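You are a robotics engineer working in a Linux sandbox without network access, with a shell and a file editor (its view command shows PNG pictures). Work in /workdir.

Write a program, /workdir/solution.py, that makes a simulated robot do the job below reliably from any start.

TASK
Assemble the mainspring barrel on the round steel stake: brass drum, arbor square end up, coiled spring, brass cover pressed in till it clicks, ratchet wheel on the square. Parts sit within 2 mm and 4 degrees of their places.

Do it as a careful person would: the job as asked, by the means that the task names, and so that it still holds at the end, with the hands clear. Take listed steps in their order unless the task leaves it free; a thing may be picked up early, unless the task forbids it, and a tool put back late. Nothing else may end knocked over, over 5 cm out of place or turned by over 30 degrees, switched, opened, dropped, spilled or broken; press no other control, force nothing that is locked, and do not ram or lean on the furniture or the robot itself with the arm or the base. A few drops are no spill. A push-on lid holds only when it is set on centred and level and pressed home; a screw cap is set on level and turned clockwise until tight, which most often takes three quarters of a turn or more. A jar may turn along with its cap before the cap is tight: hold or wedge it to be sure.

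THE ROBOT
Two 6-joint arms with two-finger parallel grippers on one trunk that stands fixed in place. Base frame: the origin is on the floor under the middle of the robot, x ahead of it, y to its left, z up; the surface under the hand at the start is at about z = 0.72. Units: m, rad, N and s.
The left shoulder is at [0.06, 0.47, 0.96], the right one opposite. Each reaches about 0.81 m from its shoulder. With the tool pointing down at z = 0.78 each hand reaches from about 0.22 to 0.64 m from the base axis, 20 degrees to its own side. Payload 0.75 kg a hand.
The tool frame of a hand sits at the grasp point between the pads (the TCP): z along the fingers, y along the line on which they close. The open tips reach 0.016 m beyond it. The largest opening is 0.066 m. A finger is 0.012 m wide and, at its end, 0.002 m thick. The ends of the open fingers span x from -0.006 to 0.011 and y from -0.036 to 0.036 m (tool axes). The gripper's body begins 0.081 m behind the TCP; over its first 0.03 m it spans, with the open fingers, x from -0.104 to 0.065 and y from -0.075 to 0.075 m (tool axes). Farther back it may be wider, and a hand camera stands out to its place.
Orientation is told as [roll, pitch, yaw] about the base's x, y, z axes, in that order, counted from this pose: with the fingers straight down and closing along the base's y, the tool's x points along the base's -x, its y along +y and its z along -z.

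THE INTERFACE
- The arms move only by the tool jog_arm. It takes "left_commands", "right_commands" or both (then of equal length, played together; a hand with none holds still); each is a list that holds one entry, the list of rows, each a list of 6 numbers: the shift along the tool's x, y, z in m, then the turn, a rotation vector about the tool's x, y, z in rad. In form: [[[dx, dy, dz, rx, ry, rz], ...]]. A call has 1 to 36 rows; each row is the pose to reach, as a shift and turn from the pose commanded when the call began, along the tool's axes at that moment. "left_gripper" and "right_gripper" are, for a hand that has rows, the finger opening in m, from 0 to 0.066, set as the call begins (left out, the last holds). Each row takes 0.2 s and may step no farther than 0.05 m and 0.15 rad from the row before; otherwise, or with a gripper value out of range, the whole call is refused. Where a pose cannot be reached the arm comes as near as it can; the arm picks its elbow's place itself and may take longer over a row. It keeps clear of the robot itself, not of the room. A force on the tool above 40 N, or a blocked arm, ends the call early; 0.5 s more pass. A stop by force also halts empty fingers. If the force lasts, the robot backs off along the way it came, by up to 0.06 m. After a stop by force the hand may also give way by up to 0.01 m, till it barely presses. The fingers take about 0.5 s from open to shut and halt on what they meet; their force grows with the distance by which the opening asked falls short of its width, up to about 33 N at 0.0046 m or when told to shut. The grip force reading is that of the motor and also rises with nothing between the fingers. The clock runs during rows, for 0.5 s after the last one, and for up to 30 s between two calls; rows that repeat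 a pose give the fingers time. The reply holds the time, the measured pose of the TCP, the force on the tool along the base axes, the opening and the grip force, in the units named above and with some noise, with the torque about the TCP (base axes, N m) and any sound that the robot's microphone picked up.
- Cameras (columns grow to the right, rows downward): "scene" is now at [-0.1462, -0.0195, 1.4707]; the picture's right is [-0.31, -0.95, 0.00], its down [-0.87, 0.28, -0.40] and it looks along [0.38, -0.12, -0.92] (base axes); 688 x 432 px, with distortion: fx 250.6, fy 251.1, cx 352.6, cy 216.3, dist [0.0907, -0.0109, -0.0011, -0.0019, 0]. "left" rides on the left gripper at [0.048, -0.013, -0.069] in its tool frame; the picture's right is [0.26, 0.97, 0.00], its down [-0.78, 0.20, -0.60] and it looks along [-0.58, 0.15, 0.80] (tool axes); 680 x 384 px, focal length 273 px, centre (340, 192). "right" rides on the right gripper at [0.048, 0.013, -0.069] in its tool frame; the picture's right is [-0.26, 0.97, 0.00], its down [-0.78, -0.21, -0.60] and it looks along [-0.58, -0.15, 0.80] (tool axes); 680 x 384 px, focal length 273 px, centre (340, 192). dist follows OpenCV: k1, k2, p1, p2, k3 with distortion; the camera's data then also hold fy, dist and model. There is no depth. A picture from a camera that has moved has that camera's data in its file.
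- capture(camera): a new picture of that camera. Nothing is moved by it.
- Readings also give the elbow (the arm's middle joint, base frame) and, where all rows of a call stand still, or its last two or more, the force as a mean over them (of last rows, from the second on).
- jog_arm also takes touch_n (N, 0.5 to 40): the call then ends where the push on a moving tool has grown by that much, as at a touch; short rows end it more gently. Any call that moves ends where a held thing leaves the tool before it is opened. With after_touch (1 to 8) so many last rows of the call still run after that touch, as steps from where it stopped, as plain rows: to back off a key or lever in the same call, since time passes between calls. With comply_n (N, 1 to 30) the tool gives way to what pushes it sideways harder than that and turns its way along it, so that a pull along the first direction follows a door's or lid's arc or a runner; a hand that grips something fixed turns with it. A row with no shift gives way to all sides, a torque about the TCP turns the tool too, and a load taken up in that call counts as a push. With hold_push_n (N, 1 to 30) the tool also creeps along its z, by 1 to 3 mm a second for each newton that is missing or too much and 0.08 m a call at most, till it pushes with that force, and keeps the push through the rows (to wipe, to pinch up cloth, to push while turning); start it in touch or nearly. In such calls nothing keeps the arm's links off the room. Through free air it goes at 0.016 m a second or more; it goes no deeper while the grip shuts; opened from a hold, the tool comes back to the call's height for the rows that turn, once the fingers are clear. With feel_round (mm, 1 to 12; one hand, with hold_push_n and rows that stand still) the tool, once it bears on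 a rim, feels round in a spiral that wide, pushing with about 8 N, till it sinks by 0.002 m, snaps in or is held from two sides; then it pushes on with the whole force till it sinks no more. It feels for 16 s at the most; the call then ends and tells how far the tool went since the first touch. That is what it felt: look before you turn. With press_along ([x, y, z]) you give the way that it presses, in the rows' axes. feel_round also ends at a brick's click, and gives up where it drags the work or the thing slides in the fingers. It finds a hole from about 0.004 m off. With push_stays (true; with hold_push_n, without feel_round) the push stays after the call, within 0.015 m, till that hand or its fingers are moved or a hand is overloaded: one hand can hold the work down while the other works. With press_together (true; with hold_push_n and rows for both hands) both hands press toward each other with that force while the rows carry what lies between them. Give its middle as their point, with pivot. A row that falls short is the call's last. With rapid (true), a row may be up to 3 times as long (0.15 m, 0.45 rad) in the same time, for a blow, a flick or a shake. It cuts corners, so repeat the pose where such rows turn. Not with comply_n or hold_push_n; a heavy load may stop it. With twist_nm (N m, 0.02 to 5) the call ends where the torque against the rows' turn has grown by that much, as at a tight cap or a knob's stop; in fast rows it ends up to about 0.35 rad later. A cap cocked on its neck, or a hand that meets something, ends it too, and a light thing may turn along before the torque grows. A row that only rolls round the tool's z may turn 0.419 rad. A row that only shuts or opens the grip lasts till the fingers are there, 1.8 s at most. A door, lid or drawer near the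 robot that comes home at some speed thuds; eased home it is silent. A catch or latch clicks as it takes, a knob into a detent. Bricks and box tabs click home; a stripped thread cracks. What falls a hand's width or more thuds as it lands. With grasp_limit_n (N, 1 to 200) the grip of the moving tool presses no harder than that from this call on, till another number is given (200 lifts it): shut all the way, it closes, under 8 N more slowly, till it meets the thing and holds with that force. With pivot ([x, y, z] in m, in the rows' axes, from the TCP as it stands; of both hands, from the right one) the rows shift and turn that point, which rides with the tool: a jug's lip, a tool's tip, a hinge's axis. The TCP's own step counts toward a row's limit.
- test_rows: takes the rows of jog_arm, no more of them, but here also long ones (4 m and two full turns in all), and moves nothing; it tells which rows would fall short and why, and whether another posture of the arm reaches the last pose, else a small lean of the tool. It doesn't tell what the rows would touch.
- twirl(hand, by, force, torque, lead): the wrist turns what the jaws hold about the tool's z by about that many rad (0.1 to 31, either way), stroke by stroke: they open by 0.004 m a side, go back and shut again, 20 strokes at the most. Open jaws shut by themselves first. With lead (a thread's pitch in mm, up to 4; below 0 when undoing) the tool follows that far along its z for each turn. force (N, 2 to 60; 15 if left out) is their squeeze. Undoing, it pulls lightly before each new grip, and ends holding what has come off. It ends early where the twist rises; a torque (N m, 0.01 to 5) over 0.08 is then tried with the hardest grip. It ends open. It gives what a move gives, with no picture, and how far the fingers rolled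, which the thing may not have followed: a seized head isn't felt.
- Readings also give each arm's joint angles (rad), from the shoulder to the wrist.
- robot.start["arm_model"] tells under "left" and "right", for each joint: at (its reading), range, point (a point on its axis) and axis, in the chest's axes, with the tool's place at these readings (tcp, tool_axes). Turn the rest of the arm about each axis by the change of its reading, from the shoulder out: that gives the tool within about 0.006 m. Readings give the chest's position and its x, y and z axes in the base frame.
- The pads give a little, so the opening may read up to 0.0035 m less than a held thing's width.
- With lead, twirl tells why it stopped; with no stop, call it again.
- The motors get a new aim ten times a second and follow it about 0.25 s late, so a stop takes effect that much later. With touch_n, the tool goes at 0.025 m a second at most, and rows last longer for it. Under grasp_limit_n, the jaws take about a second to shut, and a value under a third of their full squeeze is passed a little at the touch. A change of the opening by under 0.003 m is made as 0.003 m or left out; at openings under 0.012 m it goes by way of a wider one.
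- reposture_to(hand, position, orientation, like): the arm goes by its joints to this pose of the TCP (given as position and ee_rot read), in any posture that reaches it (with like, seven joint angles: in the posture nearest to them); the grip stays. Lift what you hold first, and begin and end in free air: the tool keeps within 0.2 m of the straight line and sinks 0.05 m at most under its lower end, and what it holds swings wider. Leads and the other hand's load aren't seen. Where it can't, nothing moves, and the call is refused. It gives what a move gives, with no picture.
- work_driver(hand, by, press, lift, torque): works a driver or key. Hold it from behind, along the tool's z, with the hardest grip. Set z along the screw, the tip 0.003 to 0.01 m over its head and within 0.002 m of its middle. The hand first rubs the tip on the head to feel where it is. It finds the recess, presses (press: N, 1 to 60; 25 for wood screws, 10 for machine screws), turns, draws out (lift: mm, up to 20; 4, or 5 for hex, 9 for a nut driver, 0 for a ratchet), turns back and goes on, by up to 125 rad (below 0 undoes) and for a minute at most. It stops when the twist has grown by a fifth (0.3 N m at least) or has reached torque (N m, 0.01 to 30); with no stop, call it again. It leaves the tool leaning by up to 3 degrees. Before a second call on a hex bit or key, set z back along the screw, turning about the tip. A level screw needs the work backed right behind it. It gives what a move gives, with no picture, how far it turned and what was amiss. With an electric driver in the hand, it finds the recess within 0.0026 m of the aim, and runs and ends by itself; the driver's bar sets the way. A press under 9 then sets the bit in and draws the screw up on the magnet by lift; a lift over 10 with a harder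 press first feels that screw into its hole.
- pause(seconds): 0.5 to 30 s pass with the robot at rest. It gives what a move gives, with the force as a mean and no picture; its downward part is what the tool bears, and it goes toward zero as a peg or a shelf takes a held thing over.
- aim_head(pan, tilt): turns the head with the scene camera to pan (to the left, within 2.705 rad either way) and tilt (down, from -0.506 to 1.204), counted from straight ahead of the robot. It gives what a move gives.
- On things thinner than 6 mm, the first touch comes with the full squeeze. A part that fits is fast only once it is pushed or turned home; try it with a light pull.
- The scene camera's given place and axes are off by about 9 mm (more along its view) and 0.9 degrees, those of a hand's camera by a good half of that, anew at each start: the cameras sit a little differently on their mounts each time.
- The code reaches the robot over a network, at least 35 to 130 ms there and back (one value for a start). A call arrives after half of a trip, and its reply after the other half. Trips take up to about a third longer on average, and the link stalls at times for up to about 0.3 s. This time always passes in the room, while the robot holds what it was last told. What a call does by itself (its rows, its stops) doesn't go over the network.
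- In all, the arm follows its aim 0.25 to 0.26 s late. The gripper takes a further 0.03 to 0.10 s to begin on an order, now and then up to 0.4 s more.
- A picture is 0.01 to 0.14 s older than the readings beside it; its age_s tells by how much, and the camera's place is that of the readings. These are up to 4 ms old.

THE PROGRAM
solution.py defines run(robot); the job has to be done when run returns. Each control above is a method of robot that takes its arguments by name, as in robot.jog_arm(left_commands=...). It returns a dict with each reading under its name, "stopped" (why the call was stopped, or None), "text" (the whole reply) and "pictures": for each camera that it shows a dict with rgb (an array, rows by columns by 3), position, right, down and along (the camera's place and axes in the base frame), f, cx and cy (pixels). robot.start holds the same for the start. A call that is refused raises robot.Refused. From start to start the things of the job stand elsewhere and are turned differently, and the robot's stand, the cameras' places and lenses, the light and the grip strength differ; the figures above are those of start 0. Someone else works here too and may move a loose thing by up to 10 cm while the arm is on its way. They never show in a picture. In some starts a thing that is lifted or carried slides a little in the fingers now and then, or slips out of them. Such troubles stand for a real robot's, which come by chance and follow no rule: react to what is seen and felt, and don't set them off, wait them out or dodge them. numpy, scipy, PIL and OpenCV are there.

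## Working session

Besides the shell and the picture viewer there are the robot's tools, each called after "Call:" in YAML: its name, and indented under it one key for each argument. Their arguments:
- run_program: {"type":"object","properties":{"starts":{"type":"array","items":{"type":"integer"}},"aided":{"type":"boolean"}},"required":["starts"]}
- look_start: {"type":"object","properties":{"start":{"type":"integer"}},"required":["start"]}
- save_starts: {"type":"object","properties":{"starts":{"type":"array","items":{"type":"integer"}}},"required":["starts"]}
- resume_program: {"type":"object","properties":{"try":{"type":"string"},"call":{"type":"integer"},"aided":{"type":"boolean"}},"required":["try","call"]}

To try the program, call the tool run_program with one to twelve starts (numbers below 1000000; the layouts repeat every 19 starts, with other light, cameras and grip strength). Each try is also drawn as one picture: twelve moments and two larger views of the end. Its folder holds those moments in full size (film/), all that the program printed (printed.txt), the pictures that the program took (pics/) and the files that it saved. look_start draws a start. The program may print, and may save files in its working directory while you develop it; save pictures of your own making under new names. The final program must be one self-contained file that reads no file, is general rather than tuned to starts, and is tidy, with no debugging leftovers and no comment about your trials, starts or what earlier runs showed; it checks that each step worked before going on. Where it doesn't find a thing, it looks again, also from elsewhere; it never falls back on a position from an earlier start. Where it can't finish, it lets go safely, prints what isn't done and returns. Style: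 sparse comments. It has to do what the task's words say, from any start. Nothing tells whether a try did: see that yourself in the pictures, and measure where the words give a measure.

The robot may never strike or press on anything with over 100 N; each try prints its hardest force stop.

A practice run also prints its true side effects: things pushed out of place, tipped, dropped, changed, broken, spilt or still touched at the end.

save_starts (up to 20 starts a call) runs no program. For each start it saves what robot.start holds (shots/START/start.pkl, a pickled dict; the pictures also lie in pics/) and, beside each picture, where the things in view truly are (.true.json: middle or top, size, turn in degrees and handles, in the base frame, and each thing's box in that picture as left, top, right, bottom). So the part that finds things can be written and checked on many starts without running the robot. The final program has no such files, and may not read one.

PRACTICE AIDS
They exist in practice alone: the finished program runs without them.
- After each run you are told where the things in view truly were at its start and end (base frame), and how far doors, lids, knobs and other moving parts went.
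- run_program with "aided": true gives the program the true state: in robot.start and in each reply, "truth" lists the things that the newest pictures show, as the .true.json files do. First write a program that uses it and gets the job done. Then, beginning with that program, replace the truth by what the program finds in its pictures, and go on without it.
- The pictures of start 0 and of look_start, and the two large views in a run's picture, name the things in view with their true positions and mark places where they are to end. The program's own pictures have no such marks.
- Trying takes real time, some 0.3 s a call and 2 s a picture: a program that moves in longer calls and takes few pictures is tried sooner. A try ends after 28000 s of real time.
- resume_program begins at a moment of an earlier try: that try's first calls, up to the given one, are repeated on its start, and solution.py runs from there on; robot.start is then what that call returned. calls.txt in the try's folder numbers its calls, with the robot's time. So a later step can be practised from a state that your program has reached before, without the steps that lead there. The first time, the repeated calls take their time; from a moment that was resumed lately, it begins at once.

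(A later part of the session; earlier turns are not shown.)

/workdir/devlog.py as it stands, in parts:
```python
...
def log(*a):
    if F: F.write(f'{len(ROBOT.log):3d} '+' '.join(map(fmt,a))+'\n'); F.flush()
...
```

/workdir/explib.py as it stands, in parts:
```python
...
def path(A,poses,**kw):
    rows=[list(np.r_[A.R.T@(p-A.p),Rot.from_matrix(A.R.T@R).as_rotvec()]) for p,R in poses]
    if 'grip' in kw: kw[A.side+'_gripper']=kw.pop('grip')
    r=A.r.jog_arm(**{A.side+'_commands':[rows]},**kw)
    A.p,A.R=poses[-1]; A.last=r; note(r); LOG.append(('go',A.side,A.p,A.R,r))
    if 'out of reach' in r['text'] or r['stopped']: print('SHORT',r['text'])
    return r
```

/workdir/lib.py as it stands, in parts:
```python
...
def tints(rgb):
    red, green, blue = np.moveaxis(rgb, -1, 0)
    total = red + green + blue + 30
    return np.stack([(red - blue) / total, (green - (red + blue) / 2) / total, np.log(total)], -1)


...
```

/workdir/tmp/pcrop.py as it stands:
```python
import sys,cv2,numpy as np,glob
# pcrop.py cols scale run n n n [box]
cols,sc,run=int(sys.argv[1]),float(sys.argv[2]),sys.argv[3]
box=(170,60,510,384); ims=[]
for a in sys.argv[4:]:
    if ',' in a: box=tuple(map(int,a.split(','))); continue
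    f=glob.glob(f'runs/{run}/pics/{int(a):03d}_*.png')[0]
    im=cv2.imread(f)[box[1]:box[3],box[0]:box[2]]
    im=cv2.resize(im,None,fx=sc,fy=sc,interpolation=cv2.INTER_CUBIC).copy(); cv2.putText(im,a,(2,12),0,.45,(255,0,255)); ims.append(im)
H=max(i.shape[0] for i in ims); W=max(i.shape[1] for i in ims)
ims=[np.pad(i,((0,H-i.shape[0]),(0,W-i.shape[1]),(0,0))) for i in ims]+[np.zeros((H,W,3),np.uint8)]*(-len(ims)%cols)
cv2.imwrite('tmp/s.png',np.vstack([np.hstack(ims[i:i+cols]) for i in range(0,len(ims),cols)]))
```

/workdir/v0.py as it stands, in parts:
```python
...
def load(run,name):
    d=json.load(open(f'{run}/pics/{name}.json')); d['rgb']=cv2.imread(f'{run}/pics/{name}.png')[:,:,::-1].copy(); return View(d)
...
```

Call:
run_program:
  starts: [232,233,234,235,236,237,238,239,240,241,242,243]

```text
start 232: the program ran to its end; ended at 483 s after 308 calls; force stops 0; side effects: none; picture: runs/059_start232/film.png
truly, at the start (base frame, m): toothed barrel drum middle [0.484, 0.101, 0.731], turned -149.0 degrees; barrel arbor middle [0.389, 0.21, 0.758], turned -125.0 degrees; coiled mainspring middle [0.522, -0.296, 0.727], turned 107.0 degrees; ratchet wheel middle [0.435, -0.112, 0.726], turned -153.0 degrees; barrel cover middle [0.375, 0.092, 0.725], turned 21.0 degrees; round steel stake middle [0.47, 0.0, 0.735], turned -90.0 degrees; arbor block middle [0.389, 0.21, 0.731], turned -125.0 degrees; socket switch middle [0.628, -0.015, 0.751], turned to -12.0 degrees (shut -12.0, open 12.0); solder reel middle [0.595, 0.105, 0.732], turned 90.0 degrees
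truly, at the end (base frame, m): toothed barrel drum middle [0.47, 0.001, 0.757], turned -30.0 degrees; barrel arbor middle [0.47, 0.001, 0.766], turned -169.0 degrees; ratchet wheel middle [0.47, 0.001, 0.783], turned 11.0 degrees; barrel cover middle [0.47, 0.001, 0.772], turned -3.0 degrees; tub lid middle [0.588, -0.725, 0.756], turned 90.0 degrees; black screw tub middle [0.588, -0.725, 0.739], turned 90.0 degrees; arbor block middle [0.389, 0.21, 0.731], turned -125.0 degrees
truly, parts that move: socket switch turns from -12 (shut) to 12 (open) degrees: -12 at the start, -12 to -12 on the way, -12 at the end
The barrel is assembled.

start 233: the program ran to its end; ended at 548 s after 335 calls; force stops 0; side effects: none; picture: runs/059_start233/film.png
truly, at the start (base frame, m): toothed barrel drum middle [0.572, 0.211, 0.731], turned -91.0 degrees; barrel arbor middle [0.474, 0.266, 0.758], turned -71.0 degrees; coiled mainspring middle [0.371, 0.166, 0.727], turned 38.0 degrees; ratchet wheel middle [0.505, -0.018, 0.726], turned -178.0 degrees; barrel cover middle [0.412, -0.05, 0.725], turned -31.0 degrees; arbor block middle [0.474, 0.266, 0.731], turned -71.0 degrees; round steel stake middle [0.52, 0.1, 0.735], turned -90.0 degrees; solder reel middle [0.645, 0.205, 0.732], turned 90.0 degrees; steel parts tray middle [0.66, 0.325, 0.729], turned 92.0 degrees; socket switch middle [0.678, 0.085, 0.751], turned to -12.0 degrees (shut -12.0, open 12.0); soldering iron rest middle [0.77, 0.23, 0.736], turned 90.0 degrees
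truly, at the end (base frame, m): toothed barrel drum middle [0.521, 0.1, 0.757], turned 30.0 degrees; barrel arbor middle [0.521, 0.1, 0.766], turned -99.0 degrees; ratchet wheel middle [0.521, 0.1, 0.783], turned -99.0 degrees; barrel cover middle [0.521, 0.1, 0.772], turned -2.0 degrees; tub lid middle [0.638, -0.625, 0.756], turned 90.0 degrees; black screw tub middle [0.638, -0.625, 0.739], turned 90.0 degrees; arbor block middle [0.474, 0.266, 0.731], turned -71.0 degrees; steel parts tray middle [0.66, 0.325, 0.729], turned 92.0 degrees
truly, parts that move: socket switch turns from -12 (shut) to 12 (open) degrees: -12 at the start, -12 to -12 on the way, -12 at the end; meter dial turns from 0 (shut) to -100 (open) degrees: -0 at the start, -0 to -0 on the way, -0 at the end
Trying again, because the left arm stopped short: stopped in row 7 (left hand): the held thing left the tool; the commanded pose is now the measured one.
Trying again, because the left arm stopped short: stopped in row 5 (left hand): the held thing left the tool; the commanded pose is now the measured one.
Trying again, because a pose is out of reach.
Trying again, because the ratchet was not found within reach.
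The barrel is assembled.

start 234: the program ran to its end; ended at 598 s after 371 calls; force stops 0; side effects: none; picture: runs/059_start234/film.png
truly, at the start (base frame, m): toothed barrel drum middle [0.532, -0.175, 0.731], turned -22.0 degrees; barrel arbor middle [0.52, 0.19, 0.758], turned -85.0 degrees; coiled mainspring middle [0.437, 0.216, 0.727], turned -9.0 degrees; ratchet wheel middle [0.413, -0.259, 0.726], turned -69.0 degrees; barrel cover middle [0.429, -0.117, 0.725], turned -88.0 degrees; arbor block middle [0.52, 0.19, 0.731], turned -85.0 degrees; round steel stake middle [0.52, 0.0, 0.735], turned -90.0 degrees; solder reel middle [0.645, 0.105, 0.732], turned 90.0 degrees; steel parts tray middle [0.66, 0.225, 0.729], turned 92.0 degrees; socket switch middle [0.678, -0.015, 0.751], turned to -12.0 degrees (shut -12.0, open 12.0)
truly, at the end (base frame, m): toothed barrel drum middle [0.517, 0.002, 0.757], turned -163.0 degrees; barrel arbor middle [0.517, 0.003, 0.766], turned -116.0 degrees; ratchet wheel middle [0.517, 0.003, 0.783], turned 154.0 degrees; barrel cover middle [0.517, 0.002, 0.772], turned 60.0 degrees; tub lid middle [0.638, -0.725, 0.756], turned 90.0 degrees; black screw tub middle [0.638, -0.725, 0.739], turned 90.0 degrees
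truly, parts that move: socket switch turns from -12 (shut) to 12 (open) degrees: -12 at the start, -12 to -12 on the way, -12 at the end; red power button slides from 0 (shut) to 3 (open) mm: -0 at the start, -0 to -0 on the way, -0 at the end
Trying again, because the drum was not found within reach.
The barrel is assembled.

start 235: the program ran to its end; ended at 321 s after 228 calls; force stops 0; side effects: none; picture: runs/059_start235/film.png
truly, at the start (base frame, m): toothed barrel drum middle [0.319, 0.261, 0.731], turned -142.0 degrees; barrel arbor middle [0.256, 0.385, 0.758], turned -90.0 degrees; coiled mainspring middle [0.29, -0.115, 0.727], turned -94.0 degrees; ratchet wheel middle [0.265, -0.03, 0.726], turned -122.0 degrees; barrel cover middle [0.279, 0.064, 0.725], turned 12.0 degrees; steel parts tray middle [0.51, 0.375, 0.729], turned 92.0 degrees; round steel stake middle [0.37, 0.15, 0.735], turned -90.0 degrees; solder reel middle [0.495, 0.255, 0.732], turned 90.0 degrees; soldering iron rest middle [0.62, 0.28, 0.736], turned 90.0 degrees; arbor block middle [0.256, 0.385, 0.731], turned -90.0 degrees; socket switch middle [0.528, 0.134, 0.751], turned to -12.0 degrees (shut -12.0, open 12.0); lighter button middle [0.637, -0.012, 0.725], slid to -0.0 (shut 0.0, open 0.004); orange lighter middle [0.673, -0.014, 0.725], turned -174.0 degrees
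truly, at the end (base frame, m): 
truly, parts that move: socket switch turns from -12 (shut) to 12 (open) degrees: -12 at the start, -12 to -12 on the way, -12 at the end; lighter button slides from 0 (shut) to 4 (open) mm: -0 at the start, -0 to -0 on the way, -0 at the end; clock recess bush turns from -3 (shut) to 3 (open) degrees: -0 at the start, -0 to -0 on the way, -0 at the end
The barrel is assembled.

start 236: the program ran to its end; ended at 520 s after 341 calls; force stops 0; side effects: none; picture: runs/059_start236/film.png
truly, at the start (base frame, m): toothed barrel drum middle [0.405, -0.102, 0.731], turned -18.0 degrees; barrel arbor middle [0.332, 0.2, 0.758], turned -58.0 degrees; coiled mainspring middle [0.426, 0.142, 0.727], turned 158.0 degrees; ratchet wheel middle [0.403, -0.264, 0.726], turned -107.0 degrees; barrel cover middle [0.301, 0.016, 0.725], turned 7.0 degrees; arbor block middle [0.332, 0.2, 0.731], turned -58.0 degrees; round steel stake middle [0.42, 0.0, 0.735], turned -90.0 degrees; solder reel middle [0.545, 0.105, 0.732], turned 90.0 degrees; steel parts tray middle [0.56, 0.225, 0.729], turned 92.0 degrees; socket switch middle [0.578, -0.016, 0.751], turned to -12.0 degrees (shut -12.0, open 12.0)
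truly, at the end (base frame, m): toothed barrel drum middle [0.42, -0.001, 0.757], turned 66.0 degrees; barrel arbor middle [0.42, -0.001, 0.766], turned -90.0 degrees; ratchet wheel middle [0.42, 0.0, 0.783], turned 0.0 degrees; barrel cover middle [0.42, -0.001, 0.772], turned -32.0 degrees; black screw tub middle [0.538, -0.725, 0.739], turned 90.0 degrees; arbor block middle [0.333, 0.197, 0.731], turned -58.0 degrees; steel parts tray middle [0.56, 0.225, 0.729], turned 92.0 degrees
truly, parts that move: socket switch turns from -12 (shut) to 12 (open) degrees: -12 at the start, -12 to -12 on the way, -12 at the end
Trying again, because the drum was not found within reach.
The barrel is assembled.

start 237: the program ran to its end; ended at 483 s after 303 calls; force stops 0; side effects: none; picture: runs/059_start237/film.png
truly, at the start (base frame, m): toothed barrel drum middle [0.388, 0.16, 0.731], turned 172.0 degrees; barrel arbor middle [0.408, 0.286, 0.758], turned -106.0 degrees; coiled mainspring middle [0.307, 0.25, 0.727], turned -140.0 degrees; ratchet wheel middle [0.463, 0.139, 0.726], turned -51.0 degrees; barrel cover middle [0.399, -0.122, 0.725], turned -32.0 degrees; round steel stake middle [0.42, 0.05, 0.735], turned -90.0 degrees; arbor block middle [0.408, 0.286, 0.731], turned -106.0 degrees; socket switch middle [0.578, 0.035, 0.751], turned to -12.0 degrees (shut -12.0, open 12.0); solder reel middle [0.545, 0.155, 0.732], turned 90.0 degrees; steel parts tray middle [0.56, 0.275, 0.729], turned 92.0 degrees
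truly, at the end (base frame, m): toothed barrel drum middle [0.42, 0.049, 0.757], turned 130.0 degrees; barrel arbor middle [0.42, 0.049, 0.766], turned -154.0 degrees; ratchet wheel middle [0.421, 0.049, 0.783], turned -65.0 degrees; barrel cover middle [0.42, 0.049, 0.772], turned 122.0 degrees; tub lid middle [0.538, -0.675, 0.756], turned 90.0 degrees; black screw tub middle [0.538, -0.675, 0.739], turned 90.0 degrees; arbor block middle [0.408, 0.286, 0.731], turned -106.0 degrees; steel parts tray middle [0.56, 0.275, 0.729], turned 92.0 degrees
truly, parts that move: socket switch turns from -12 (shut) to 12 (open) degrees: -12 at the start, -12 to -12 on the way, -12 at the end
Trying again, because the cover was not found within reach.
Trying again, because the ratchet was not found within reach.
The barrel is assembled.

start 238: the program ran to its end; ended at 546 s after 346 calls; force stops 0; side effects: none; picture: runs/059_start238/film.png
truly, at the start (base frame, m): toothed barrel drum middle [0.499, 0.107, 0.731], turned 75.0 degrees; barrel arbor middle [0.412, 0.192, 0.758], turned -80.0 degrees; coiled mainspring middle [0.48, -0.199, 0.727], turned 126.0 degrees; ratchet wheel middle [0.452, -0.096, 0.726], turned -6.0 degrees; barrel cover middle [0.573, -0.094, 0.725], turned 116.0 degrees; arbor block middle [0.412, 0.192, 0.731], turned -80.0 degrees; round steel stake middle [0.52, 0.0, 0.735], turned -90.0 degrees; solder reel middle [0.645, 0.105, 0.732], turned 90.0 degrees; steel parts tray middle [0.66, 0.225, 0.729], turned 92.0 degrees; socket switch middle [0.678, -0.016, 0.751], turned to -12.0 degrees (shut -12.0, open 12.0)
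truly, at the end (base frame, m): toothed barrel drum middle [0.522, -0.002, 0.757], turned 39.0 degrees; barrel arbor middle [0.522, -0.002, 0.766], turned -147.0 degrees; ratchet wheel middle [0.521, -0.002, 0.783], turned -57.0 degrees; barrel cover middle [0.522, -0.002, 0.772], turned 85.0 degrees; tub lid middle [0.638, -0.725, 0.756], turned 90.0 degrees; black screw tub middle [0.638, -0.725, 0.739], turned 90.0 degrees; arbor block middle [0.412, 0.192, 0.731], turned -80.0 degrees
truly, parts that move: socket switch turns from -12 (shut) to 12 (open) degrees: -12 at the start, -12 to -12 on the way, -12 at the end; red power button slides from 0 (shut) to 3 (open) mm: -0 at the start, -0 to -0 on the way, -0 at the end; lighter button slides from 0 (shut) to 4 (open) mm: -0 at the start, -0 to -0 on the way, -0 at the end; meter dial turns from 0 (shut) to -100 (open) degrees: -0 at the start, -0 to -0 on the way, -0 at the end
The barrel is assembled.

start 239: the program ran to its end; ended at 518 s after 340 calls; force stops 0; side effects: none; picture: runs/059_start239/film.png
truly, at the start (base frame, m): toothed barrel drum middle [0.412, -0.155, 0.731], turned -86.0 degrees; barrel arbor middle [0.439, 0.205, 0.758], turned -63.0 degrees; coiled mainspring middle [0.533, -0.224, 0.727], turned -110.0 degrees; ratchet wheel middle [0.427, 0.081, 0.726], turned -169.0 degrees; barrel cover middle [0.333, 0.057, 0.725], turned 35.0 degrees; round steel stake middle [0.47, 0.0, 0.735], turned -90.0 degrees; arbor block middle [0.439, 0.205, 0.731], turned -63.0 degrees; socket switch middle [0.628, -0.016, 0.751], turned to -12.0 degrees (shut -12.0, open 12.0); solder reel middle [0.595, 0.105, 0.732], turned 90.0 degrees; lighter button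 middle [0.737, -0.162, 0.725], slid to -0.0 (shut 0.0, open 0.004); steel parts tray middle [0.61, 0.225, 0.729], turned 92.0 degrees
truly, at the end (base frame, m): toothed barrel drum middle [0.47, -0.001, 0.757], turned -146.0 degrees; barrel arbor middle [0.47, -0.001, 0.766], turned -114.0 degrees; ratchet wheel middle [0.47, -0.001, 0.783], turned 156.0 degrees; barrel cover middle [0.47, -0.001, 0.772], turned -25.0 degrees; tub lid middle [0.588, -0.725, 0.756], turned 90.0 degrees; black screw tub middle [0.588, -0.725, 0.739], turned 90.0 degrees; arbor block middle [0.441, 0.202, 0.731], turned -63.0 degrees
truly, parts that move: socket switch turns from -12 (shut) to 12 (open) degrees: -12 at the start, -12 to -12 on the way, -12 at the end; lighter button slides from 0 (shut) to 4 (open) mm: -0 at the start, -0 to -0 on the way, -0 at the end; meter dial turns from 0 (shut) to -100 (open) degrees: -0 at the start, -0 to -0 on the way, -0 at the end
Trying again, because the spring was not found within reach.
The barrel is assembled.

start 240: the program ran to its end; ended at 743 s after 479 calls; force stops 2, the hardest at 40 N; side effects: none; picture: runs/059_start240/film.png
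truly, at the start (base frame, m): toothed barrel drum middle [0.354, 0.185, 0.731], turned 99.0 degrees; barrel arbor middle [0.459, 0.233, 0.758], turned -112.0 degrees; coiled mainspring middle [0.34, -0.21, 0.727], turned -140.0 degrees; ratchet wheel middle [0.377, -0.052, 0.726], turned -147.0 degrees; barrel cover middle [0.523, -0.121, 0.725], turned -101.0 degrees; arbor block middle [0.459, 0.233, 0.731], turned -112.0 degrees; round steel stake middle [0.47, 0.05, 0.735], turned -90.0 degrees; solder reel middle [0.595, 0.155, 0.732], turned 90.0 degrees; steel parts tray middle [0.61, 0.275, 0.729], turned 92.0 degrees; socket switch middle [0.628, 0.034, 0.751], turned to -12.0 degrees (shut -12.0, open 12.0)
truly, at the end (base frame, m): toothed barrel drum middle [0.47, 0.05, 0.757], turned 48.0 degrees; ratchet wheel middle [0.578, 0.014, 0.726], turned 15.0 degrees; barrel cover middle [0.47, 0.05, 0.772], turned -127.0 degrees; tub lid middle [0.588, -0.675, 0.756], turned 90.0 degrees; black screw tub middle [0.588, -0.675, 0.739], turned 90.0 degrees; arbor block middle [0.459, 0.232, 0.731], turned -113.0 degrees; steel parts tray middle [0.61, 0.275, 0.729], turned 92.0 degrees
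truly, parts that move: socket switch turns from -12 (shut) to 12 (open) degrees: -12 at the start, -12 to -12 on the way, -12 at the end; meter dial turns from 0 (shut) to -100 (open) degrees: -0 at the start, -0 to -0 on the way, -0 at the end; lighter button slides from 0 (shut) to 4 (open) mm: -0 at the start, -0 to -0 on the way, -0 at the end
Trying again, because the ratchet has slid to the very tips of the fingers.
Trying again, because the left arm stopped short: stopped in row 12 (left hand): the held thing left the tool; the commanded pose is now the measured one.
Trying again, because the ratchet is not in its place.
Trying again, because the ratchet was not found within reach.
Trying again, because the ratchet did not lie free.
Trying again, because the ratchet did not lie free.
Trying again, because the left arm stopped short: stopped in row 4 (left hand): the force on the tool passed its limit at 40 N (the readings are from after the stop); the commanded pose is now the measured one.
Trying again, because the ratchet did not lie free.
Trying again, because the ratchet did not lie free.
Trying again, because the ratchet did not lie free.
Trying again, because the ratchet did not lie free.
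Trying again, because the left arm stopped short: stopped in row 2 (left hand): the force on the tool passed its limit at 40 N (the readings are from after the stop); the commanded pose is now the measured one.
Not done: ratchet, because the ratchet did not lie free.

start 241: the program ran to its end; ended at 465 s after 296 calls; force stops 0; side effects: none; picture: runs/059_start241/film.png
truly, at the start (base frame, m): toothed barrel drum middle [0.315, 0.049, 0.731], turned -21.0 degrees; barrel arbor middle [0.351, 0.236, 0.758], turned -69.0 degrees; coiled mainspring middle [0.427, 0.146, 0.727], turned 159.0 degrees; ratchet wheel middle [0.362, -0.138, 0.726], turned -29.0 degrees; barrel cover middle [0.467, -0.107, 0.725], turned -50.0 degrees; arbor block middle [0.351, 0.236, 0.731], turned -69.0 degrees; round steel stake middle [0.42, 0.05, 0.735], turned -90.0 degrees; solder reel middle [0.545, 0.155, 0.732], turned 90.0 degrees; steel parts tray middle [0.56, 0.275, 0.729], turned 92.0 degrees; socket switch middle [0.578, 0.034, 0.751], turned to -12.0 degrees (shut -12.0, open 12.0); soldering iron rest middle [0.67, 0.18, 0.736], turned 90.0 degrees
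truly, at the end (base frame, m): toothed barrel drum middle [0.42, 0.049, 0.757], turned -38.0 degrees; barrel arbor middle [0.42, 0.049, 0.766], turned -96.0 degrees; ratchet wheel middle [0.42, 0.049, 0.783], turned -96.0 degrees; barrel cover middle [0.42, 0.049, 0.772], turned -25.0 degrees; tub lid middle [0.538, -0.675, 0.756], turned 90.0 degrees; black screw tub middle [0.538, -0.675, 0.739], turned 90.0 degrees; arbor block middle [0.351, 0.237, 0.731], turned -70.0 degrees; steel parts tray middle [0.56, 0.275, 0.729], turned 92.0 degrees
truly, parts that move: socket switch turns from -12 (shut) to 12 (open) degrees: -12 at the start, -12 to -12 on the way, -12 at the end; meter dial turns from 0 (shut) to -100 (open) degrees: -0 at the start, -0 to -0 on the way, -0 at the end; lighter button slides from 0 (shut) to 4 (open) mm: -0 at the start, -0 to -0 on the way, -0 at the end
The barrel is assembled.

start 242: the program ran to its end; ended at 417 s after 283 calls; force stops 0; side effects: none; picture: runs/059_start242/film.png
truly, at the start (base frame, m): toothed barrel drum middle [0.422, 0.16, 0.731], turned -137.0 degrees; barrel arbor middle [0.46, 0.276, 0.758], turned -86.0 degrees; coiled mainspring middle [0.525, 0.171, 0.727], turned 34.0 degrees; ratchet wheel middle [0.48, -0.036, 0.726], turned 87.0 degrees; barrel cover middle [0.421, -0.181, 0.725], turned -55.0 degrees; arbor block middle [0.46, 0.276, 0.731], turned -86.0 degrees; round steel stake middle [0.52, 0.05, 0.735], turned -90.0 degrees; solder reel middle [0.645, 0.155, 0.732], turned 90.0 degrees; steel parts tray middle [0.66, 0.275, 0.729], turned 92.0 degrees; socket switch middle [0.678, 0.034, 0.751], turned to -12.0 degrees (shut -12.0, open 12.0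)
truly, at the end (base frame, m): toothed barrel drum middle [0.521, 0.05, 0.757], turned -177.0 degrees; barrel arbor middle [0.521, 0.05, 0.766], turned -132.0 degrees; ratchet wheel middle [0.522, 0.05, 0.783], turned 48.0 degrees; barrel cover middle [0.521, 0.05, 0.772], turned 40.0 degrees; arbor block middle [0.461, 0.276, 0.731], turned -86.0 degrees; tub lid middle [0.638, -0.675, 0.756], turned 90.0 degrees; black screw tub middle [0.638, -0.675, 0.739], turned 90.0 degrees
truly, parts that move: socket switch turns from -12 (shut) to 12 (open) degrees: -12 at the start, -12 to -12 on the way, -12 at the end
The barrel is assembled.

start 243: the program ran to its end; ended at 366 s after 262 calls; force stops 0; side effects: none; picture: runs/059_start243/film.png
truly, at the start (base frame, m): toothed barrel drum middle [0.366, 0.196, 0.731], turned -54.0 degrees; barrel arbor middle [0.415, 0.303, 0.758], turned -100.0 degrees; coiled mainspring middle [0.403, -0.098, 0.727], turned 24.0 degrees; ratchet wheel middle [0.39, 0.111, 0.726], turned -80.0 degrees; barrel cover middle [0.497, 0.188, 0.725], turned 116.0 degrees; round steel stake middle [0.47, 0.05, 0.735], turned -90.0 degrees; arbor block middle [0.415, 0.303, 0.731], turned -100.0 degrees; socket switch middle [0.628, 0.034, 0.751], turned to -12.0 degrees (shut -12.0, open 12.0); solder reel middle [0.595, 0.155, 0.732], turned 90.0 degrees; steel parts tray middle [0.61, 0.275, 0.729], turned 92.0 degrees
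truly, at the end (base frame, m): toothed barrel drum middle [0.47, 0.049, 0.757], turned -97.0 degrees; barrel arbor middle [0.47, 0.049, 0.766], turned -152.0 degrees; ratchet wheel middle [0.47, 0.049, 0.783], turned -152.0 degrees; barrel cover middle [0.47, 0.049, 0.772], turned -96.0 degrees; tub lid middle [0.588, -0.675, 0.756], turned 90.0 degrees; arbor block middle [0.414, 0.304, 0.731], turned -100.0 degrees; black screw tub middle [0.588, -0.675, 0.739], turned 90.0 degrees; steel parts tray middle [0.61, 0.275, 0.729], turned 92.0 degrees
truly, parts that move: socket switch turns from -12 (shut) to 12 (open) degrees: -12 at the start, -12 to -12 on the way, -12 at the end
Trying again, because the left arm stopped short: stopped in row 7 (left hand): the held thing left the tool; the commanded pose is now the measured one.
The barrel is assembled.
```

```bash
cd /workdir; for f in $(ls runs/059_start240/pics/*.json | tail -36); do python3 -c "
import json,sys; d=json.load(open('$f')); print('$f'.split('/')[-1][:-5], [round(x*1000) for x in d['position']], end='; ')"; done; echo; ls runs/059_start235/pics/*.png | tail -2; python3 tmp/pcrop.py 2 1.2 059_start235 $(ls runs/059_start235/pics/*.png | tail -1 | xargs basename | cut -c1-3); cp tmp/s.png tmp/s2.png
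```

```text
309_left [380, -46, 837]; 311_left [378, -42, 832]; 321_left [380, -42, 916]; 326_left [501, 58, 913]; 335_left [493, 48, 911]; 337_left [495, 55, 911]; 340_left [481, 46, 951]; 345_left [470, 68, 950]; 349_scene [-129, 20, 1486]; 352_left [566, 22, 916]; 355_left [580, 27, 907]; 357_left [579, 25, 851]; 376_left [578, 28, 915]; 379_left [580, 26, 903]; 381_left [579, 24, 849]; 400_left [578, 28, 916]; 403_left [581, 23, 904]; 405_left [579, 26, 850]; 415_left [582, 29, 917]; 419_left [580, 26, 900]; 421_left [579, 27, 852]; 433_left [580, 29, 918]; 436_left [578, 24, 902]; 438_left [578, 27, 849]; 451_left [580, 27, 918]; 454_left [578, 24, 905]; 456_left [580, 24, 849]; 475_left [578, 27, 917]; 478_left [580, 27, 905]; 480_left [579, 25, 849]; 499_left [579, 26, 918]; 502_left [579, 25, 904]; 504_left [578, 28, 849]; 513_left [581, 28, 917]; 516_left [578, 25, 904]; 518_left [581, 29, 851]; 
runs/059_start235/pics/240_left.png
runs/059_start235/pics/261_left.png
```

View /workdir/tmp/s2.png

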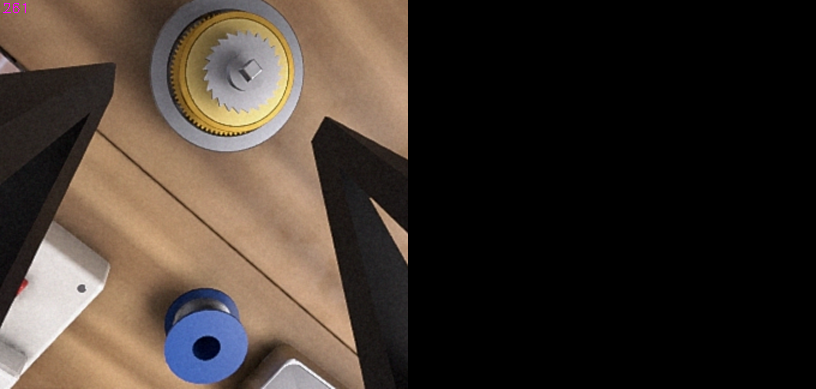

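```bash
cd /workdir; python3 tmp/pcrop.py 3 0.85 059_start240 90,0,590,384 335 337 340 352 355 357 376 379 381
```

```text
(no output)
```

View /workdir/tmp/s.png

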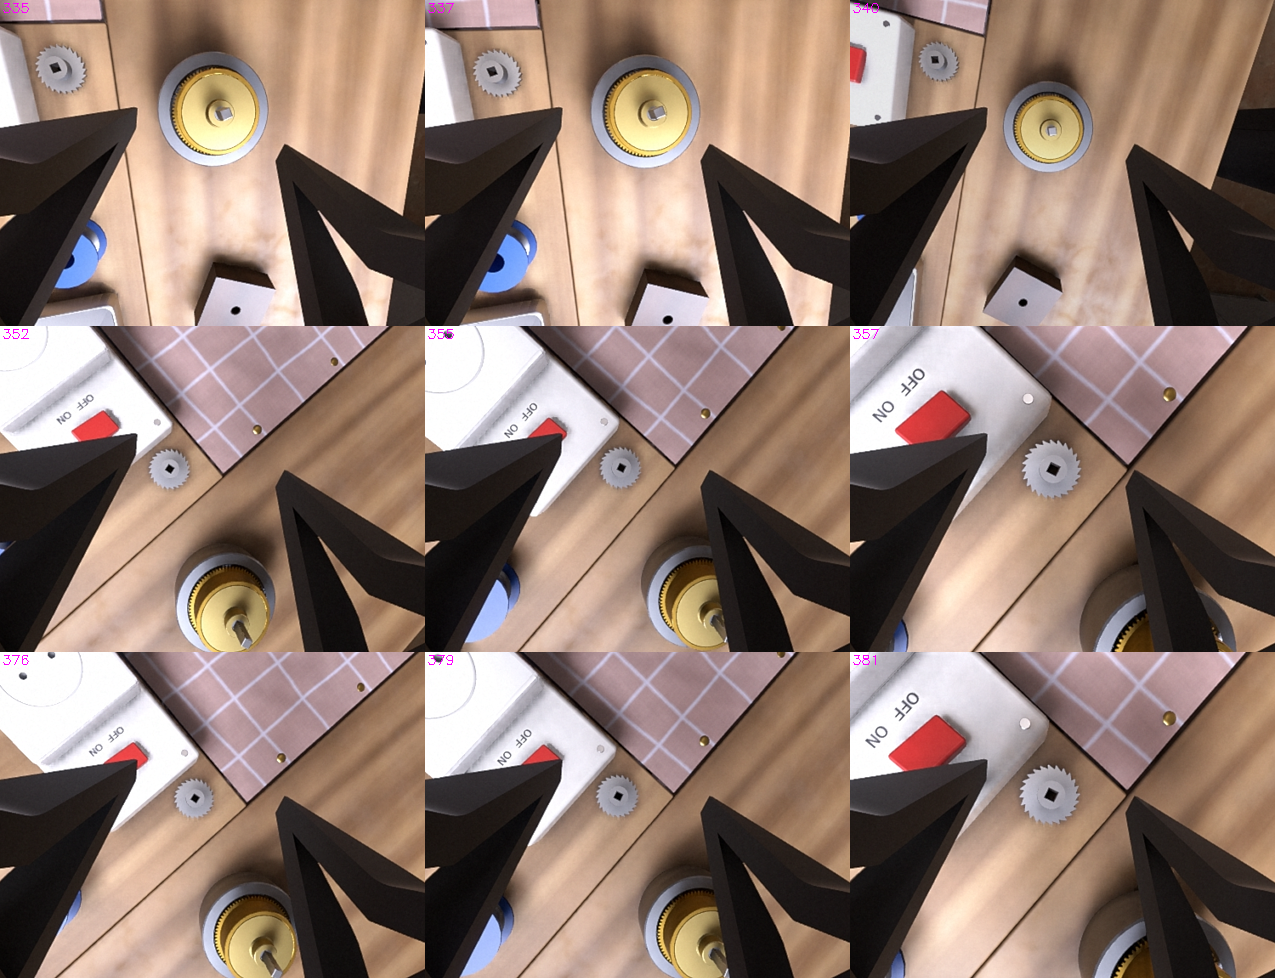

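```bash
cd /workdir; ls tmp/sol_*; cat tmp/sol_dev.py; for f in $(ls -t tmp/sol_*.py | head -3); do echo "## $f"; cat $f; done; grep -n "aim_head\|reposture" runs/059_start240/calls.txt; cat dev.py
```

```text
tmp/sol_dev.py
tmp/sol_drop.py
tmp/sol_giveup.py
tmp/sol_peek.py
tmp/sol_res.py
import sys; sys.path.insert(0,'/workdir')
import lib, devlog
def run(robot):
    devlog.wrap_run(robot, lib.run)
## tmp/sol_peek.py
def run(robot):
    s=robot.start
    print({k:v for k,v in s.items() if k.startswith('left_')})
    r=robot.capture(camera='left')
    for t in r.get('truth',[]):
        if t['name'] in ('barrel arbor','toothed barrel drum','round steel stake','barrel cover'): print(t['name'],t['centre'],t['tilt'],t['yaw'],t.get('foot_top_z'))
## tmp/sol_giveup.py
import sys; sys.path.insert(0,'/workdir')
import lib, devlog
def run(robot):
    x=[t for t in robot.start['truth'] if t['name']=='round steel stake']
    mode=bool(x) and x[0]['centre'][0]<0.45
    def enter(self,name):
        if name=='drum': return old(self,name)
        self.inspect()
        raise RuntimeError('staged')
    old=lib.Job.enter; lib.Job.enter=enter
    if mode:
        def pb(self,hand): raise lib.Trouble('staged')
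        lib.Job.put_back=pb
        def enter2(self,name):
            self.fitter.glide(lib.shifted(self.fitter.frame,lib.UP*10))
            raise RuntimeError('staged')
        lib.Job.enter=enter2
    print('mode',mode)
    devlog.wrap_run(robot, lib.run)
## tmp/sol_res.py
import sys; sys.path.insert(0,'/workdir')
import numpy as np, lib, devlog
from lib import *
def go(robot):
    cfg={'TIME':robot.start['time_s']}; exec(open('/workdir/tmp/res_cfg.py').read(),cfg)
    job=devlog.restore(robot,cfg['RUN'],cfg['PART'])
    job.handled=set(job.done); job.doubted={n:[] for n in LOOKS}
    for h in job.hands:
        h.aim,h.astray=h.q,True
        if not h.sags: h.sags=[(h.q,h.sag)]
    cfg['prep'](job)
    for h in job.hands: h.resync()
    try:
        for name in ORDER[ORDER.index(cfg['PART']):ORDER.index(cfg.get('LAST',cfg['PART']))+1]:
            devlog.log('=====',name); job.persist(job.fit,name); job.done.append(name)
        job.fitter.park(); print('done')
    except Trouble as t:
        print('gave up',t); job.give_up()
def run(robot): devlog.wrap_run(robot,go)
1:1 0.8 s reposture_to
7:7 9.6 s reposture_to
13:13 20.0 s aim_head
292:292 436.0 s reposture_to
293:293 436.8 s reposture_to
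306:306 510.8 s aim_head
365:365 590.0 s reposture_to
368:368 594.7 s reposture_to
459:459 710.8 s reposture_to
462:462 715.3 s reposture_to
import pickle, numpy as np
class Rec:
    """records every call"""
    def __init__(s,robot):
        s._r=robot; s.start=robot.start; s.Refused=robot.Refused; s.log=[]; s.truth={}; s.tag=None; s._note(robot.start)
    def _note(s,r):
        for t in r.get('truth',[]): s.truth[t['name']]=t
    def __getattr__(s,n):
        f=getattr(s._r,n)
        def g(**kw):
            r=f(**kw); s._note(r); s.log.append((n,kw,r,s.tag)); return r
        return g
    def save(s,extra=None):
        pickle.dump(dict(start=s.start,log=s.log,extra=extra),open('rec.pkl','wb'))
NAMES=dict(drum='toothed barrel drum',arbor='barrel arbor',spring='coiled mainspring',cover='barrel cover',ratchet='ratchet wheel',stake='round steel stake',block='arbor block')
```

```bash
cd /workdir; cat > tmp/clut.py <<'EOF'
import sys,glob,re,pickle; sys.path.insert(0,'/workdir')
import numpy as np,cv2
from lib import *
ims=[]
files=[('059_start240',352),('059_start240',335)]
def mark(rgb):
    t=tints(cv2.GaussianBlur(rgb.astype(np.float32),(0,0),1.5))
    lit=t[...,2]>np.log(30+200)
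    wood=np.median(t[...,0][lit])
    out=rgb[...,::-1].copy(); m=(t[...,0]<0.3*wood)&lit
    out[m]=out[m]*0.4+np.array([0,150,0]); out=cv2.resize(out,None,fx=.38,fy=.38,interpolation=cv2.INTER_AREA); cv2.putText(out,'%.2f'%wood,(2,12),0,.4,(255,0,255)); return out
for r,n in files: ims.append(mark(cv2.imread(glob.glob(f'runs/{r}/pics/{n:03d}_*.png')[0])[...,::-1]))
for r in sorted(glob.glob('runs/05[89]*'))[:23]:
    f=sorted(glob.glob(r+'/pics/*left.png'))[-1]; ims.append(mark(cv2.imread(f)[...,::-1]))
cv2.imwrite('tmp/s.png',np.vstack([np.hstack(ims[i:i+5]) for i in range(0,25,5)]))
EOF
python3 tmp/clut.py
```

```text
(no output)
```

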